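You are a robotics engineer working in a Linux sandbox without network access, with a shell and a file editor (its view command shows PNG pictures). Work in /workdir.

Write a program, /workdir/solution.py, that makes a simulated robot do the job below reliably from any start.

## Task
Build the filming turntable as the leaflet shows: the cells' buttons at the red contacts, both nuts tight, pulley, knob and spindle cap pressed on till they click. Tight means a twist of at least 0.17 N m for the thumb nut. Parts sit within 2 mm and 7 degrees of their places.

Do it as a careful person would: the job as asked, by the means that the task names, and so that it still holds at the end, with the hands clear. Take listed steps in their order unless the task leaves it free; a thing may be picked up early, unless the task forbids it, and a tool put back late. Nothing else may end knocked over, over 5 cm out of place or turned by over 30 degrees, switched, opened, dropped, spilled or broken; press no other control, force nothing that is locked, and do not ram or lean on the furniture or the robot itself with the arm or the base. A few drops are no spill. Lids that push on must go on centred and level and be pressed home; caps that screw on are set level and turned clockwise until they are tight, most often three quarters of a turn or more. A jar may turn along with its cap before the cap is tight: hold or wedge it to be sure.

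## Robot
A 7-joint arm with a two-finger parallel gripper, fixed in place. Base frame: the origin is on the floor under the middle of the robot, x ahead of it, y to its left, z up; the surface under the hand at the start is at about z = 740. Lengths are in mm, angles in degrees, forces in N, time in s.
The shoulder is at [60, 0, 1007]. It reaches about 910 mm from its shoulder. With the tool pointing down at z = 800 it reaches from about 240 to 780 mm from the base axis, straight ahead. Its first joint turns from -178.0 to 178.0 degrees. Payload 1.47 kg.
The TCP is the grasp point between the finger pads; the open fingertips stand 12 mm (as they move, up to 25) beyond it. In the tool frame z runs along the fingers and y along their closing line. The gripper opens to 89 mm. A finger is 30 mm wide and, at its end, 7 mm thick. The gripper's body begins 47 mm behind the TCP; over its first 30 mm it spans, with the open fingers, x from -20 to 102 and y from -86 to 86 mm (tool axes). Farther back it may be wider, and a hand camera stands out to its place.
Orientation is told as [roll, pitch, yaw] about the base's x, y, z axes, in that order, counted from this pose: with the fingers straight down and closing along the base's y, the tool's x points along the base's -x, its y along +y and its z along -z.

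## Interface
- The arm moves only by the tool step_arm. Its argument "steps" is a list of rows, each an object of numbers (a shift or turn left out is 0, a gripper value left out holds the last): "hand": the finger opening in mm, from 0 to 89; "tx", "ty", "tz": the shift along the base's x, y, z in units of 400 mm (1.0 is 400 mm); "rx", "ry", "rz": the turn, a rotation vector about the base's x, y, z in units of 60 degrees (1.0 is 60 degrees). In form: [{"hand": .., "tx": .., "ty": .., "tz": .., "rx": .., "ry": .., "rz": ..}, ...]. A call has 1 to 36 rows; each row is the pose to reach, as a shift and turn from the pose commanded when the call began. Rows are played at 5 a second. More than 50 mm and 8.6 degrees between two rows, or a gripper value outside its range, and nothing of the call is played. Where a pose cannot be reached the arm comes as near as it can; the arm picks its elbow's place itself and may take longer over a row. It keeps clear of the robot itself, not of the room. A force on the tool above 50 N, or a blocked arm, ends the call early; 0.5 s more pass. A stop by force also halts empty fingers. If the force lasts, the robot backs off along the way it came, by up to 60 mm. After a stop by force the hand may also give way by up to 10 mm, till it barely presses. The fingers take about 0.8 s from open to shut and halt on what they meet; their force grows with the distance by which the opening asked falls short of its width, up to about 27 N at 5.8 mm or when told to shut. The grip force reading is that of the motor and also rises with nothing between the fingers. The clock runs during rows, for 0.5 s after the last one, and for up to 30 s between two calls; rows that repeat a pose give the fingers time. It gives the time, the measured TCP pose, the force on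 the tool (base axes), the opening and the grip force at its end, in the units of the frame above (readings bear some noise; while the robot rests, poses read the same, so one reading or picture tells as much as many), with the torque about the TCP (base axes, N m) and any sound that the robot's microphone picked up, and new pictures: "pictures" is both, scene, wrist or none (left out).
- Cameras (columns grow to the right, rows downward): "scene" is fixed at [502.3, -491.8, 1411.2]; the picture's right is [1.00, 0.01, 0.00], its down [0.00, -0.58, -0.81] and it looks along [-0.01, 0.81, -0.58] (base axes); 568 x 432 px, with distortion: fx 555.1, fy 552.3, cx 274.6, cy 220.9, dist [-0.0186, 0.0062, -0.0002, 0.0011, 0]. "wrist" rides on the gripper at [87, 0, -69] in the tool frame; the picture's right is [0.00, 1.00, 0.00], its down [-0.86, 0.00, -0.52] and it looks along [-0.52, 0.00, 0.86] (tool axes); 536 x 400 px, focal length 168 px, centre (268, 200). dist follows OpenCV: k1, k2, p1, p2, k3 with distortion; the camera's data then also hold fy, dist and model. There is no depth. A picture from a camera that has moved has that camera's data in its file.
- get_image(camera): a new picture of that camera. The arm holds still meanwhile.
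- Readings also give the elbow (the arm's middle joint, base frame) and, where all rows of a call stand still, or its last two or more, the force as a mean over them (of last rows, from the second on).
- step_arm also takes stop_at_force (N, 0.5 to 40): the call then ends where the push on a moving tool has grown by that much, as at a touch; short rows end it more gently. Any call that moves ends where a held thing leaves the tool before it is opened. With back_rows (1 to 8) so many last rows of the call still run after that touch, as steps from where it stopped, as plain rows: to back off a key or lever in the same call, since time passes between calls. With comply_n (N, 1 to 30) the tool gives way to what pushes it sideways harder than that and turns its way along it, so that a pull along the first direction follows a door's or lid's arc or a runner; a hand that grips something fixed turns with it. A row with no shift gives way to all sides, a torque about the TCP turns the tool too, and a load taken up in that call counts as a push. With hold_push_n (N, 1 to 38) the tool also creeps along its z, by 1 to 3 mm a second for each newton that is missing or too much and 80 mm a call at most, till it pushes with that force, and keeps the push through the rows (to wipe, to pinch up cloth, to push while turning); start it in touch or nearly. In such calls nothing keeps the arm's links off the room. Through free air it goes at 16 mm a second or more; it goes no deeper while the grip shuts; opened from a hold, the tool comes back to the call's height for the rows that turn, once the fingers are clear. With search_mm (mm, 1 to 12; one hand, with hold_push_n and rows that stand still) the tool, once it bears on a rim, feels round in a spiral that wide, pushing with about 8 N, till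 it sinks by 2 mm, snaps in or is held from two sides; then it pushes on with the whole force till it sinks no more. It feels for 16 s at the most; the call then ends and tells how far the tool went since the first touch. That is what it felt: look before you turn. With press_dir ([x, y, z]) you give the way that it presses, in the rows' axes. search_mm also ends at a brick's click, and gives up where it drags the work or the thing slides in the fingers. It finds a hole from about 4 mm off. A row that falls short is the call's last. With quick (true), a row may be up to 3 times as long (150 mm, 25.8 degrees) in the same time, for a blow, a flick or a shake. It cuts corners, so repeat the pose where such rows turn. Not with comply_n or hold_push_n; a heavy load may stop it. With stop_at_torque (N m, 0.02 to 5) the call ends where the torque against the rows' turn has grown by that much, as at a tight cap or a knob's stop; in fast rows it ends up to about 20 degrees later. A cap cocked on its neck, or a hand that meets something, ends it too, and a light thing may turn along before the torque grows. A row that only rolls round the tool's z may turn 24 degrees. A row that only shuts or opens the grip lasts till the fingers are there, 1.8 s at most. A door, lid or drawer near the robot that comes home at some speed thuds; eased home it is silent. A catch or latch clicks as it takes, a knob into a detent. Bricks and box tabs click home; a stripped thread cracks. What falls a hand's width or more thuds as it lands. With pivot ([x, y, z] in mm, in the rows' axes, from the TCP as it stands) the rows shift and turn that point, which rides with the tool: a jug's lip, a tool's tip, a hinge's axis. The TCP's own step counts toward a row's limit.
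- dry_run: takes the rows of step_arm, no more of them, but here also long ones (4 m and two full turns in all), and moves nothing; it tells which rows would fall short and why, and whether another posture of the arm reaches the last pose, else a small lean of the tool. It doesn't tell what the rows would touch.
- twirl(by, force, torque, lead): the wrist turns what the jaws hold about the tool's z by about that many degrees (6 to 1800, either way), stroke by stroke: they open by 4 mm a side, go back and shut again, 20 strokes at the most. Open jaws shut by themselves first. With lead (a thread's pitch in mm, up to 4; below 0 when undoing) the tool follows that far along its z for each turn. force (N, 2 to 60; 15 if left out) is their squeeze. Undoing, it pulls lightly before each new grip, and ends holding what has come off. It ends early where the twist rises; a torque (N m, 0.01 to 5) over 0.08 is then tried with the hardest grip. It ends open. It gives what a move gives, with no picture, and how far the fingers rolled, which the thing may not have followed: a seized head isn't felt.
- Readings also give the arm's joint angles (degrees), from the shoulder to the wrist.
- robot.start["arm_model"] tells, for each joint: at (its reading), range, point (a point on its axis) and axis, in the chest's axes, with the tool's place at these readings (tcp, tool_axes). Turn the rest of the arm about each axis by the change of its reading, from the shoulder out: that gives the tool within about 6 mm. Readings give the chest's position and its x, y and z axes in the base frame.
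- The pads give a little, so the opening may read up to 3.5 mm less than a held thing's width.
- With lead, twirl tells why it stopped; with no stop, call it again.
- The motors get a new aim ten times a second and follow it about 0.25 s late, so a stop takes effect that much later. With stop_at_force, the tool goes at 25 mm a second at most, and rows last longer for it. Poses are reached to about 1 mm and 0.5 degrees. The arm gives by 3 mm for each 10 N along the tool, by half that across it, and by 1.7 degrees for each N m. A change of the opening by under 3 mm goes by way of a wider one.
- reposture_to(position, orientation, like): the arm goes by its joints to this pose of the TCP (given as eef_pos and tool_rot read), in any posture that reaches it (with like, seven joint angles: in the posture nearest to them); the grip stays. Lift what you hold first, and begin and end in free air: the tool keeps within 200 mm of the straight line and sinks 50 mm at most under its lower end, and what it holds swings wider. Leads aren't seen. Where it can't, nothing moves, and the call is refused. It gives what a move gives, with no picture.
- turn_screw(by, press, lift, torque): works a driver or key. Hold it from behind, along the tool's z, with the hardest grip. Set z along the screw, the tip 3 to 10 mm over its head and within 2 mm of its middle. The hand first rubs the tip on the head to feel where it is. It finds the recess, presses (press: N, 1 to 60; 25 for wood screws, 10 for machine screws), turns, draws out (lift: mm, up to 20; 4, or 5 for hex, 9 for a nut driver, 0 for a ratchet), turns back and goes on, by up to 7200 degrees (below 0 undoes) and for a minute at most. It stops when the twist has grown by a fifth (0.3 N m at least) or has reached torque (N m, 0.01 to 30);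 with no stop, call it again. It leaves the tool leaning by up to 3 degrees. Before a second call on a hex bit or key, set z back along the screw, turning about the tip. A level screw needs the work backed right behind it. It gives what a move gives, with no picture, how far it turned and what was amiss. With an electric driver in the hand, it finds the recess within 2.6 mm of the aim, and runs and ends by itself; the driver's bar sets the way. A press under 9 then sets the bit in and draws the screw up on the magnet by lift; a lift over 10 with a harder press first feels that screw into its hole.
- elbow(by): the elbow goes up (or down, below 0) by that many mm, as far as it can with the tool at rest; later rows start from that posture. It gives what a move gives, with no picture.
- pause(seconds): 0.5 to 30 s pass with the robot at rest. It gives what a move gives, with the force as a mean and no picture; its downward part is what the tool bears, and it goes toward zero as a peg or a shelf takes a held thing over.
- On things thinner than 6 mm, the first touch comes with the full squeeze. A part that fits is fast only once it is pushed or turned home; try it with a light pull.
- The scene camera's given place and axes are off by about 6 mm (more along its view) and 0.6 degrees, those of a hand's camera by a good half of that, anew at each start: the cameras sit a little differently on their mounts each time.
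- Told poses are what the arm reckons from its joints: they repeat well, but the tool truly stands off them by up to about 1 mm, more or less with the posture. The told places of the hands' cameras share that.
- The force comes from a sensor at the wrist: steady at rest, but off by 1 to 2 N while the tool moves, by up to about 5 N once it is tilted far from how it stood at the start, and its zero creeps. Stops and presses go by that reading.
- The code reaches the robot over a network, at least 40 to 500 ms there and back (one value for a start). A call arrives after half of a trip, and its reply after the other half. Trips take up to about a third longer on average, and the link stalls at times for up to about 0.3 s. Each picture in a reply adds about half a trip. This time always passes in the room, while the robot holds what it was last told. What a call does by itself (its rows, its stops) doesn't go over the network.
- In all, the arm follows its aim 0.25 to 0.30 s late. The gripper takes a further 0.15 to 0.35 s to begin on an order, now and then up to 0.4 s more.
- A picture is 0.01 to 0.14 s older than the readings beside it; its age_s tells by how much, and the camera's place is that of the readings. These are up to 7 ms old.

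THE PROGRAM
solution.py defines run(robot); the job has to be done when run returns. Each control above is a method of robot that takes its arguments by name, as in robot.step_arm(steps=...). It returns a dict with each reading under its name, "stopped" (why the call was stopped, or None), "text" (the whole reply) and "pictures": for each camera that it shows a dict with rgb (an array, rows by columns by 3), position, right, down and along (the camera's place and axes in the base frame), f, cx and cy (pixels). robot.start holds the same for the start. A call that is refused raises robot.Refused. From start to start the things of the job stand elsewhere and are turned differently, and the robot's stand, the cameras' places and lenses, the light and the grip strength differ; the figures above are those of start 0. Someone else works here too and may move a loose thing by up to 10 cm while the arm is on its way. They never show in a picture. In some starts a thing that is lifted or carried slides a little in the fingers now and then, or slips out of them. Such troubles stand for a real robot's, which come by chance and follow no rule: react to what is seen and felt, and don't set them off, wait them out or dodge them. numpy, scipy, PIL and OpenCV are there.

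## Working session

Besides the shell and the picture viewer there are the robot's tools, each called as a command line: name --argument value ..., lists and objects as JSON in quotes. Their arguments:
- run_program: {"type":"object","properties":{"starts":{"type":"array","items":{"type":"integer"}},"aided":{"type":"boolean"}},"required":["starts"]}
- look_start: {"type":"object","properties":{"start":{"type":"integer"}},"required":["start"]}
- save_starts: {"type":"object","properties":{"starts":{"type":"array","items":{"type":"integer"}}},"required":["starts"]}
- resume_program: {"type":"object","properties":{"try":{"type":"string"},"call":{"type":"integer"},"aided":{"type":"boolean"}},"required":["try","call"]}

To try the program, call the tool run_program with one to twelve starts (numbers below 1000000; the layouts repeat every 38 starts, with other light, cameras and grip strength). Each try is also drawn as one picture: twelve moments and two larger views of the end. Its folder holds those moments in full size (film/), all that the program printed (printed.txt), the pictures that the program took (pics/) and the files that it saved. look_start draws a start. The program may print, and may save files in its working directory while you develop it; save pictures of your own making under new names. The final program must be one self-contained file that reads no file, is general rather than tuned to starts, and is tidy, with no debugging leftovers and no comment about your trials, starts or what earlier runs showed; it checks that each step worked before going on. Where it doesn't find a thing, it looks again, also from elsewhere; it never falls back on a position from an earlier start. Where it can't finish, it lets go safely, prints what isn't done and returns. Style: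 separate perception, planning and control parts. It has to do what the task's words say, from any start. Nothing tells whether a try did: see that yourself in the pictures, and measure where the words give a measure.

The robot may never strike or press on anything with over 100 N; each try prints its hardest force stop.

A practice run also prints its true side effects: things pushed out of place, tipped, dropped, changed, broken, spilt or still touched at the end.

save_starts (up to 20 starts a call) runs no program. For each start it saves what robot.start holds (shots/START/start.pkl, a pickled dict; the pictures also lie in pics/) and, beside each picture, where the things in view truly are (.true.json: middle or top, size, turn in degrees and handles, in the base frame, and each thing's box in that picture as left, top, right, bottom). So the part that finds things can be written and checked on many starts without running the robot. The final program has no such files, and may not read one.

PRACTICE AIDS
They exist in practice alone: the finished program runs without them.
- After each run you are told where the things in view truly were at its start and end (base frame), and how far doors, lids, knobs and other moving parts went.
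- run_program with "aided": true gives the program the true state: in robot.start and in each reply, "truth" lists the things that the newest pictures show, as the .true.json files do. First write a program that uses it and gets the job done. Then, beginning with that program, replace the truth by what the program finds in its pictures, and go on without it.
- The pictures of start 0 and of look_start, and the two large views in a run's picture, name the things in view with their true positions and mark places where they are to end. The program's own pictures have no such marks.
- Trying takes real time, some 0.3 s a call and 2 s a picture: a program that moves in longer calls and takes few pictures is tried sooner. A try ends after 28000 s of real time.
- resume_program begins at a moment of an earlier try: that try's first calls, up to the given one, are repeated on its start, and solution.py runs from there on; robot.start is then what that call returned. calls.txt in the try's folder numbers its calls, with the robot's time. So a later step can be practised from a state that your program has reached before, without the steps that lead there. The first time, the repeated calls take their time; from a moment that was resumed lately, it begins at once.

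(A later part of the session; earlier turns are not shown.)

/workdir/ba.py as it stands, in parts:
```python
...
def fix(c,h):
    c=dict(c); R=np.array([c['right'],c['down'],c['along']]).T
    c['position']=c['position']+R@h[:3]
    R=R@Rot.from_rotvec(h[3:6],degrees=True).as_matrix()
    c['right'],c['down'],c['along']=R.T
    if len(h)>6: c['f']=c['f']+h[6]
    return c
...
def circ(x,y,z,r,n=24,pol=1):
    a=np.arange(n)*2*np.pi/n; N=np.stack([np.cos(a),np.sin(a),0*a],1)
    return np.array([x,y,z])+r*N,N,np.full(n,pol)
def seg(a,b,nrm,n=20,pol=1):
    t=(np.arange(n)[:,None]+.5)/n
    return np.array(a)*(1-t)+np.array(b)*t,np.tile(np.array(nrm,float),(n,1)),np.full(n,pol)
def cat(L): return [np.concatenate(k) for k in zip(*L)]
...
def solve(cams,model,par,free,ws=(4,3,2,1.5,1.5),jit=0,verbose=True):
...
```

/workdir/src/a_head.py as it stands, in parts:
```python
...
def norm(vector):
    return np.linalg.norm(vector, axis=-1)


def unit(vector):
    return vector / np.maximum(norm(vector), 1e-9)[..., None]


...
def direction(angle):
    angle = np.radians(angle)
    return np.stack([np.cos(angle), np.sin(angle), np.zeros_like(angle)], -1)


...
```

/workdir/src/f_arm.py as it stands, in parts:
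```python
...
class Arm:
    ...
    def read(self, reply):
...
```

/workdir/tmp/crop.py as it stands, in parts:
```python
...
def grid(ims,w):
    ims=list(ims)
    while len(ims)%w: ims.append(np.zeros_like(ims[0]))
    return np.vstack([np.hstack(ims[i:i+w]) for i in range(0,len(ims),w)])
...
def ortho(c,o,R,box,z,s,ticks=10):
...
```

run_program --starts '[6]' --aided true

```text
start 6: the program ran to its end; ended at 113 s after 40 calls; force stops 0; side effects: none; picture: runs/009_start6/film.png
truly, at the start (base frame, mm): turntable base middle [378.0, 449.0, 773.0], turned -46.0 degrees; small motor middle [571.0, 33.0, 752.0], turned -80.0 degrees; idler wheel middle [127.0, 519.0, 747.0], turned 145.0 degrees; thrust bearing middle [255.0, 405.0, 744.0], turned -119.0 degrees; drive wheel middle [61.0, 442.0, 748.0], turned -13.0 degrees; steel ball middle [125.0, 380.0, 748.0], turned 143.0 degrees; steel ball middle [394.0, 227.0, 748.0], turned 53.0 degrees; steel ball middle [664.0, 286.0, 748.0], turned 32.0 degrees; steel ball middle [479.0, 114.0, 748.0], turned 0.0 degrees; cell cover middle [596.0, 285.0, 759.0], turned -45.0 degrees; control board middle [503.0, 307.0, 759.0], turned 70.0 degrees; turntable platter middle [224.0, 605.0, 747.0], turned -43.0 degrees; walnut riser middle [78.0, 637.0, 757.0], turned 139.0 degrees; drive pulley middle [387.0, 291.0, 746.0], turned 81.0 degrees; teal cell middle [490.0, 238.0, 757.0], turned -45.0 degrees; teal cell middle [549.0, 179.0, 757.0], turned -45.0 degrees
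truly, at the end (base frame, mm): turntable base middle [378.0, 449.0, 773.0], turned -46.0 degrees; small motor middle [571.0, 33.0, 752.0], turned -80.0 degrees; idler wheel middle [127.0, 519.0, 747.0], turned 145.0 degrees; thrust bearing middle [255.0, 405.0, 744.0], turned -119.0 degrees; drive wheel middle [61.0, 442.0, 748.0], turned -13.0 degrees; steel ball middle [125.0, 380.0, 748.0], turned 143.0 degrees; steel ball middle [394.0, 227.0, 748.0], turned 53.0 degrees; steel ball middle [664.0, 286.0, 748.0], turned 32.0 degrees; steel ball middle [479.0, 114.0, 748.0], turned 0.0 degrees; cell cover middle [596.0, 285.0, 759.0], turned -45.0 degrees; control board middle [503.0, 307.0, 759.0], turned 70.0 degrees; turntable platter middle [224.0, 605.0, 747.0], turned -43.0 degrees; walnut riser middle [78.0, 637.0, 757.0], turned 139.0 degrees; drive pulley middle [387.0, 291.0, 746.0], turned 81.0 degrees; teal cell middle [490.0, 238.0, 757.0], turned -45.0 degrees; teal cell middle [549.0, 179.0, 757.0], turned -45.0 degrees
```

```bash
cd /workdir; cat > tmp/ds.py <<'E'
import pickle,cv2,numpy as np,glob
def load(p):
    D=pickle.load(open(p,'rb'))
    for d in D:
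        d['pic']['rgb']=cv2.imdecode(d['pic']['rgb'],1)
        for k in ('position','right','down','along'): d['pic'][k]=np.array(d['pic'][k],float)
    return D
SETS={int(p.split('start')[1].split('/')[0]):p for p in sorted(glob.glob('runs/00[78]_start*/data.pkl'))}
E
python3 - <<'E'
from tmp.ds import *
from tmp.crop import *
ims=[cv2.resize(load(p)[2]['pic']['rgb'][:,:,::-1],None,fx=.6,fy=.6,interpolation=cv2.INTER_AREA) for p in SETS.values()]
cv2.imwrite('tmp/a.png',grid(ims,5)); print(list(SETS))
E
```

```text
[0, 1, 8, 10, 11, 15, 21, 22, 24, 29, 30, 35, 37, 6, 9]
```

View /workdir/tmp/a.png

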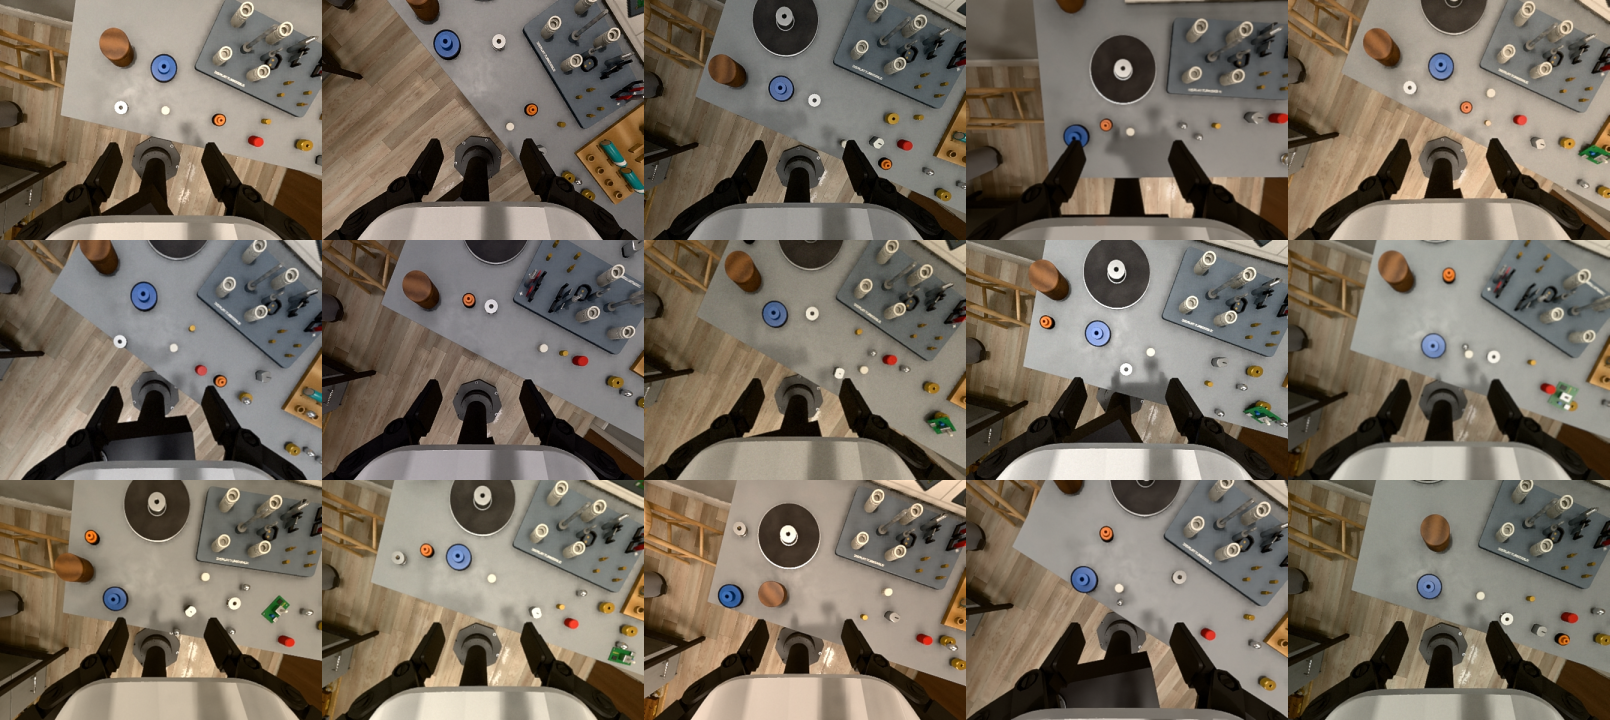

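```bash
cd /workdir; cat > tmp/b4.py <<'E'
from tmp.ds import *
from ba import *
D=load('runs/009_start6/data.pkl')
def model(p):
    L=[circ(-53+a*38.9,b*38.9,24,11.55) for a in(-1,1) for b in (-1,1)]+[circ(80+a*24,-38+b*13,7.7,3.75,12) for a,b in((-1,-1),(1,1))]+[circ(9.7,b*5,0.5,2.1,8) for b in(-1,1)]
    L+=[seg((-120,72,0),(120,72,0),(0,1,0),30,0),seg((-120,-72,0),(120,-72,0),(0,-1,0),30,0),seg((130,-64,0),(130,64,0),(1,0,0),20,0),seg((-130,-64,0),(-130,64,0),(-1,0,0),20,0)]
    return cat(L)
par=dict(X=378,Y=449,Z=750,yaw=-46,**{'h%d'%k:0 for k in range(7)})
cams=[d['pic'] for d in D[:5]]
par,J,cc,w=solve(cams,model,par,['X','Y','Z','yaw']+['h%d'%k for k in range(6)],ws=(6,5,4,3,2,1.5,1.5))
h=np.array([par['h%d'%k] for k in range(7)])
C=[fix(d['pic'],h) for d in D]
pickle.dump((par,C),open('tmp/cal6.pkl','wb'))
E
python3 -m tmp.b4; python3 - <<'E'
from ba import *
par,C=pickle.load(open('tmp/cal6.pkl','rb')); dz=par['Z']-750
o=np.array([503,307,748+dz])
ims=[ortho(c,o,Rz(70),(-40,40,-30,30),2,6.5,10) for c in C[5:10]]
ims.append(ortho(C[5],o,Rz(70),(-40,40,-30,30),11,6.5,10))
cv2.imwrite('tmp/a.png',grid(ims,3))
E
```

```text
n 784 mad 0.296 {'X': 399.06, 'Y': 426.4, 'Z': 792.3, 'yaw': -69.03, 'h0': 32.47, 'h1': 27.58, 'h2': -20.44, 'h3': 0.22, 'h4': -12.26, 'h5': 20.04}
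```

View /workdir/tmp/a.png

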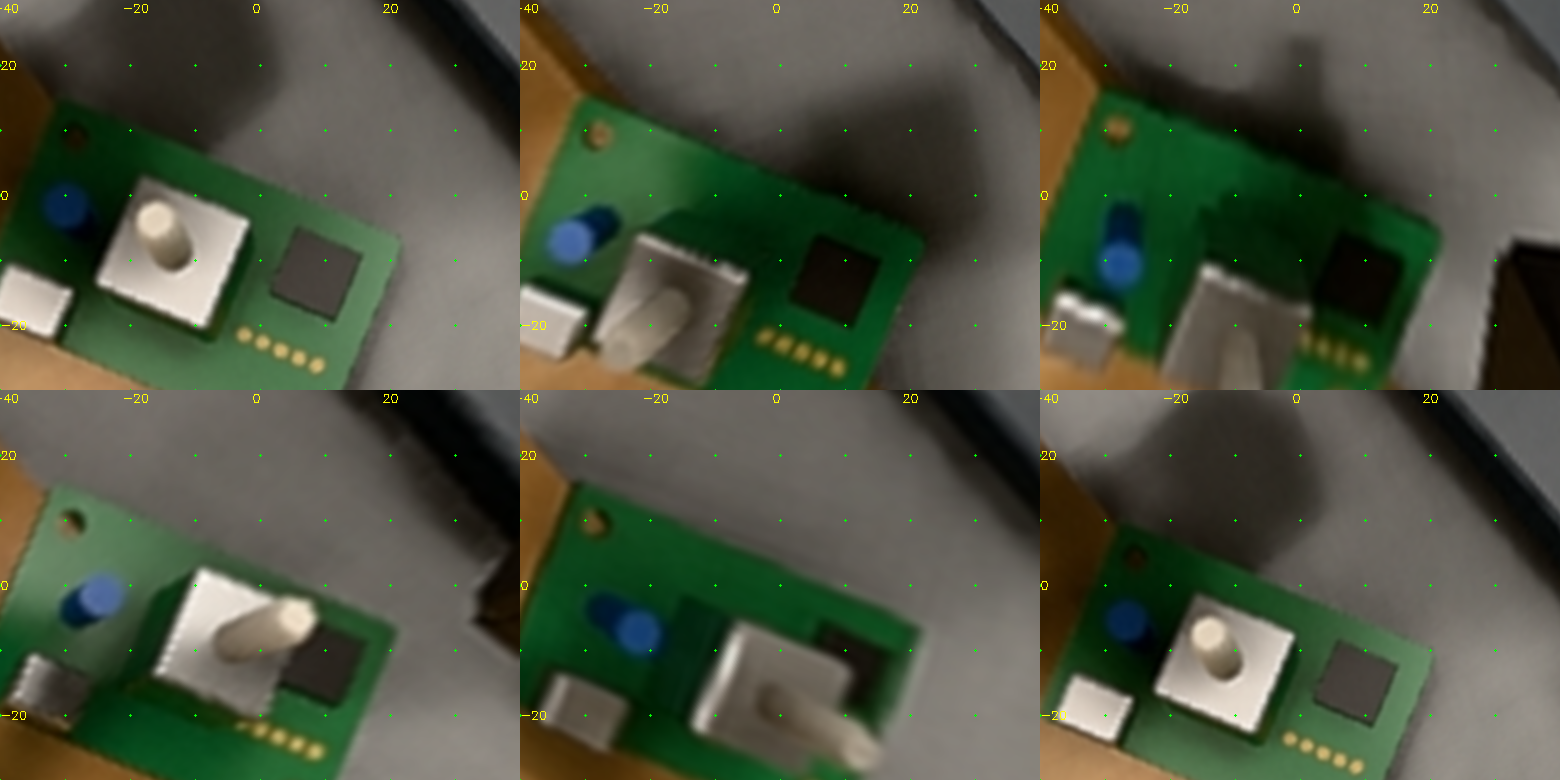

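```bash
cd /workdir; sed -i "s/\['X','Y','Z','yaw'\]+\['h%d'%k for k in range(6)\]/['X','Y']+['h%d'%k for k in range(6)]/" tmp/b4.py; python3 -m tmp.b4; python3 - <<'E'
from ba import *
par,C=pickle.load(open('tmp/cal6.pkl','rb')); dz=par['Z']-750
o=np.array([596,285,748+dz])
ims=[ortho(C[k],o,Rz(-45),(-100,100,-160,60),z,2.6,10) for k,z in ((10,13),(15,0),(11,0),(16,0),(13,0),(17,0))]
cv2.imwrite('tmp/a.png',grid(ims,3))
E
```

```text
n 782 mad 0.285 {'X': 378.5, 'Y': 448.27, 'h0': 1.13, 'h1': -0.43, 'h2': 12.39, 'h3': 0.11, 'h4': -0.46, 'h5': 0.26}
```

View /workdir/tmp/a.png

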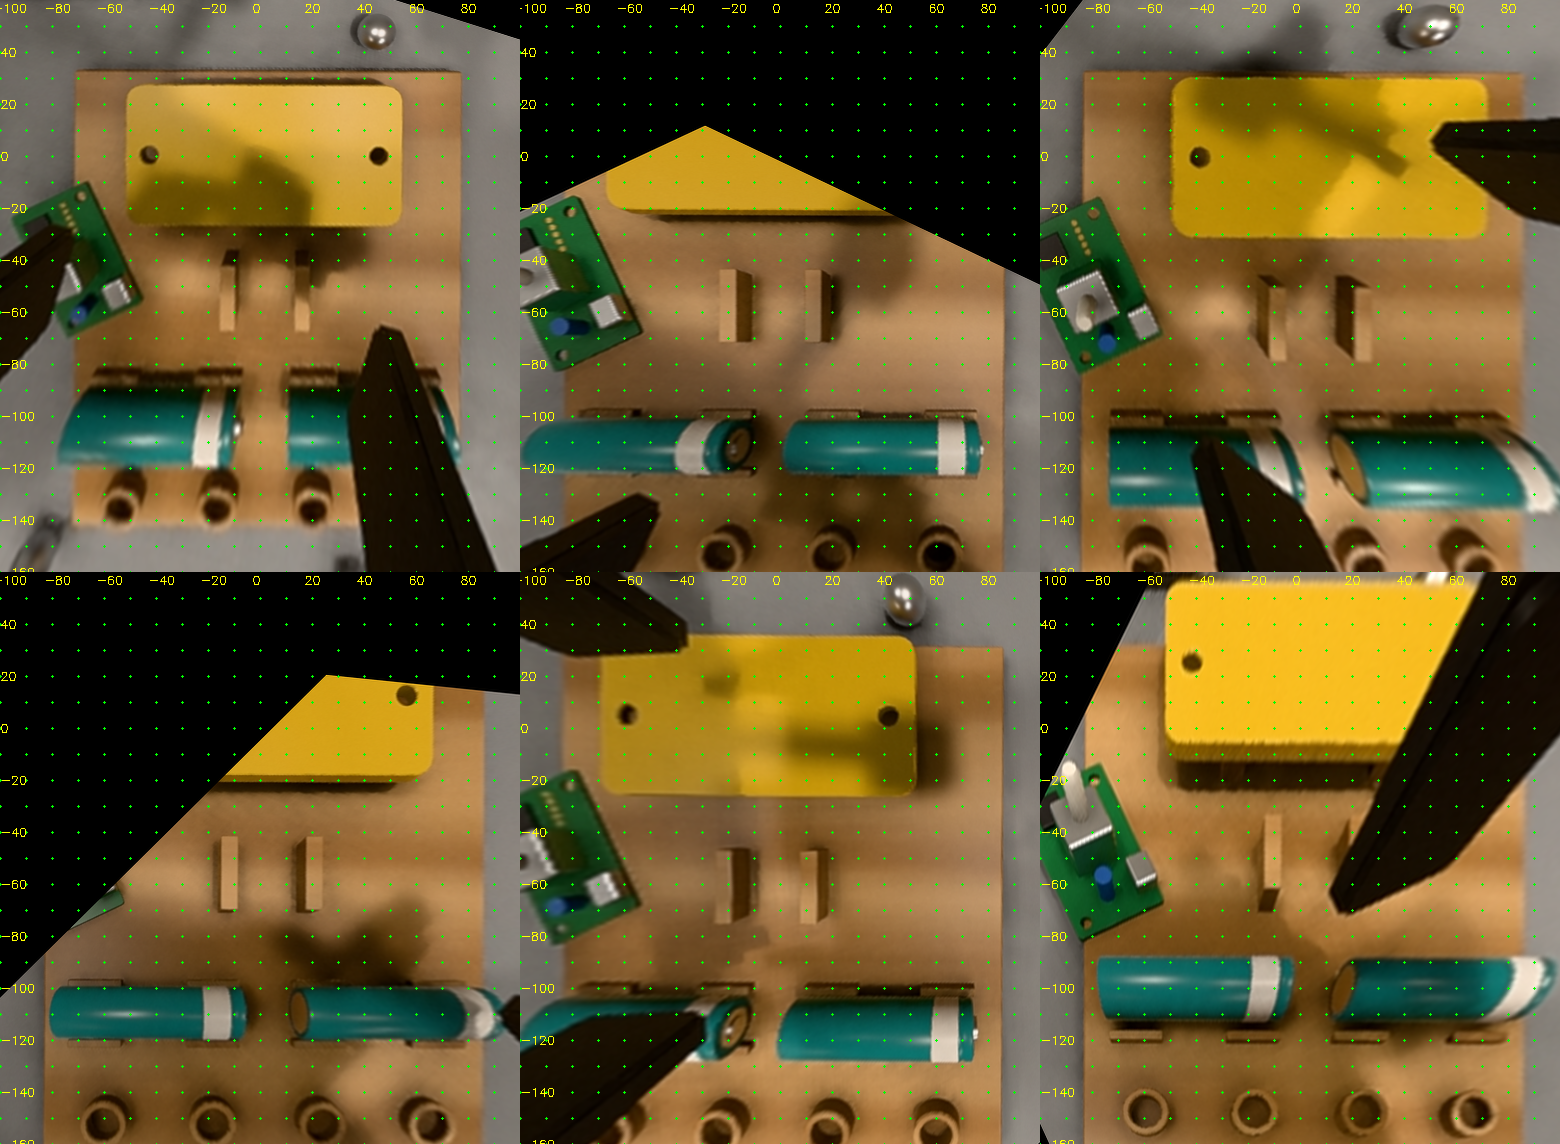

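```bash
cd /workdir; cat > src/b_solid.py <<'E'


# ======================================================================================================================
# Drawings: convex solids and their edges
# ======================================================================================================================

@dataclass
class Solid:
    """A convex body: its bounding planes (normal, offset) and samples of its edges.

    An edge sample holds its point, its tangent and the normals of the two faces that meet there.
    A solid without planes is a mere marking."""
    planes: np.ndarray
    edges: np.ndarray

    def placed(self, pose):
        normals = self.planes[:, :3] @ pose[:3, :3].T
        edges = self.edges @ pose[:3, :3].T
        edges[:, 0] += pose[:3, 3]
        return Solid(np.column_stack([normals, self.planes[:, 3] + normals @ pose[:3, 3]]), edges)

    def pierce(self, starts, ways, grow=0.0):
        """Where the lines start + t * way enter and leave the solid, as two arrays of t."""
        room = self.planes[:, 3] + grow - starts @ self.planes[:, :3].T
        speed = ways @ self.planes[:, :3].T
        t = room / np.where(np.abs(speed) < 1e-9, 1e-9, speed)
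        return np.where(speed <= -1e-9, t, -np.inf).max(-1), np.where(speed > -1e-9, t, np.inf).min(-1)


def prism(corners, low, high, spacing=2.0):
    """An upright solid over a convex outline, given anticlockwise."""
    corners = np.column_stack([corners, np.zeros(len(corners))])
    sides = np.roll(corners, -1, 0) - corners
    tangents, lengths = unit(sides), norm(sides)
    normals = np.cross(tangents, Z)
    count = max(8, round(lengths.sum() / spacing))
    along = (np.arange(count) + 0.5) * lengths.sum() / count
    side = np.searchsorted(np.cumsum(lengths), along)
    rim = corners[side] + tangents[side] * (along - np.cumsum(lengths)[side] + lengths[side])[:, None]
    up = np.tile(Z, (count, 1))
    if low == high:
        return Solid(np.zeros((0, 4)), np.stack([rim + Z * high, tangents[side], up, up], 1))
    edges = [np.stack([rim + Z * z, tangents[side], normals[side], up * way], 1) for z, way in ((low, -1), (high, 1))]
    for z in np.arange(low + spacing / 2, high, spacing):
        edges.append(np.stack([corners + Z * z, np.tile(Z, (len(corners), 1)), np.roll(normals, 1, 0), normals], 1))
    planes = np.vstack([np.column_stack([normals, (normals * corners).sum(1)]), [0, 0, 1, high], [0, 0, -1, -low]])
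    return Solid(planes, np.concatenate(edges))


def disc(radius, low, high, x=0.0, y=0.0, flats=np.inf, spacing=2.0):
    """An upright cylinder, with two flats if these are nearer to its axis than the radius."""
    count = 16 if radius < 7 else 32
    corners = direction((np.arange(count) + 0.5) * 360 / count)[:, :2] * radius * (1 + 3.3 / count ** 2)
    corners[:, 0] = np.clip(corners[:, 0], -flats, flats)
    return prism(corners + (x, y), low, high, spacing)


def ring(radius, z, x=0.0, y=0.0, flats=np.inf):
    """The rim of a hole or of a round marking."""
    return disc(radius, z, z, x, y, flats)


def block(length, width, low, high, x=0.0, y=0.0, corner=0.0, spacing=2.0):
    angles = (np.arange(4)[:, None] * 90 + (np.linspace(0, 90, 5) if corner else [45])).ravel()
    signs = np.repeat([(1, 1), (-1, 1), (-1, -1), (1, -1)], len(angles) // 4, 0)
    corners = signs * (length / 2 - corner, width / 2 - corner) + corner * direction(angles)[:, :2]
    return prism(corners + (x, y), low, high, spacing)


def hidden(solids, eye, points):
    """Which of the points lie behind one of the solids, seen from the eye."""
    behind = np.zeros(len(points), bool)
    for solid in solids:
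        if len(solid.planes):
            enter, leave = solid.pierce(eye, points - eye, -0.3)
            behind |= (enter < leave) & (enter < 1) & (leave > 0)
    return behind
E
python3 - <<'E'
import cv2,glob,re
from tmp.crop import *
print(open('runs/003_start0/calls.txt').read()[-1800:])
ims=[cv2.convertScaleAbs(cv2.imread(f'runs/003_start0/pics/{k:03d}_wrist.png'),alpha=1.6) for k in (19,21,22,23,25,26)]
cv2.imwrite('tmp/a.png',grid(ims,3))
E
```

```text
1 2.1 s step_arm
2 5.4 s step_arm
3 9.0 s step_arm
4 11.4 s step_arm
5 13.3 s step_arm
6 14.6 s step_arm
7 16.9 s step_arm
8 18.7 s step_arm
9 21.1 s step_arm
10 23.6 s step_arm
11 25.5 s step_arm
12 28.2 s step_arm
13 30.0 s step_arm
14 33.1 s step_arm
15 35.9 s step_arm
16 38.0 s step_arm
17 40.2 s step_arm
18 41.9 s step_arm
19 43.3 s step_arm
20 44.8 s step_arm
21 46.4 s step_arm
22 48.5 s step_arm
23 50.1 s step_arm
24 53.1 s step_arm
```

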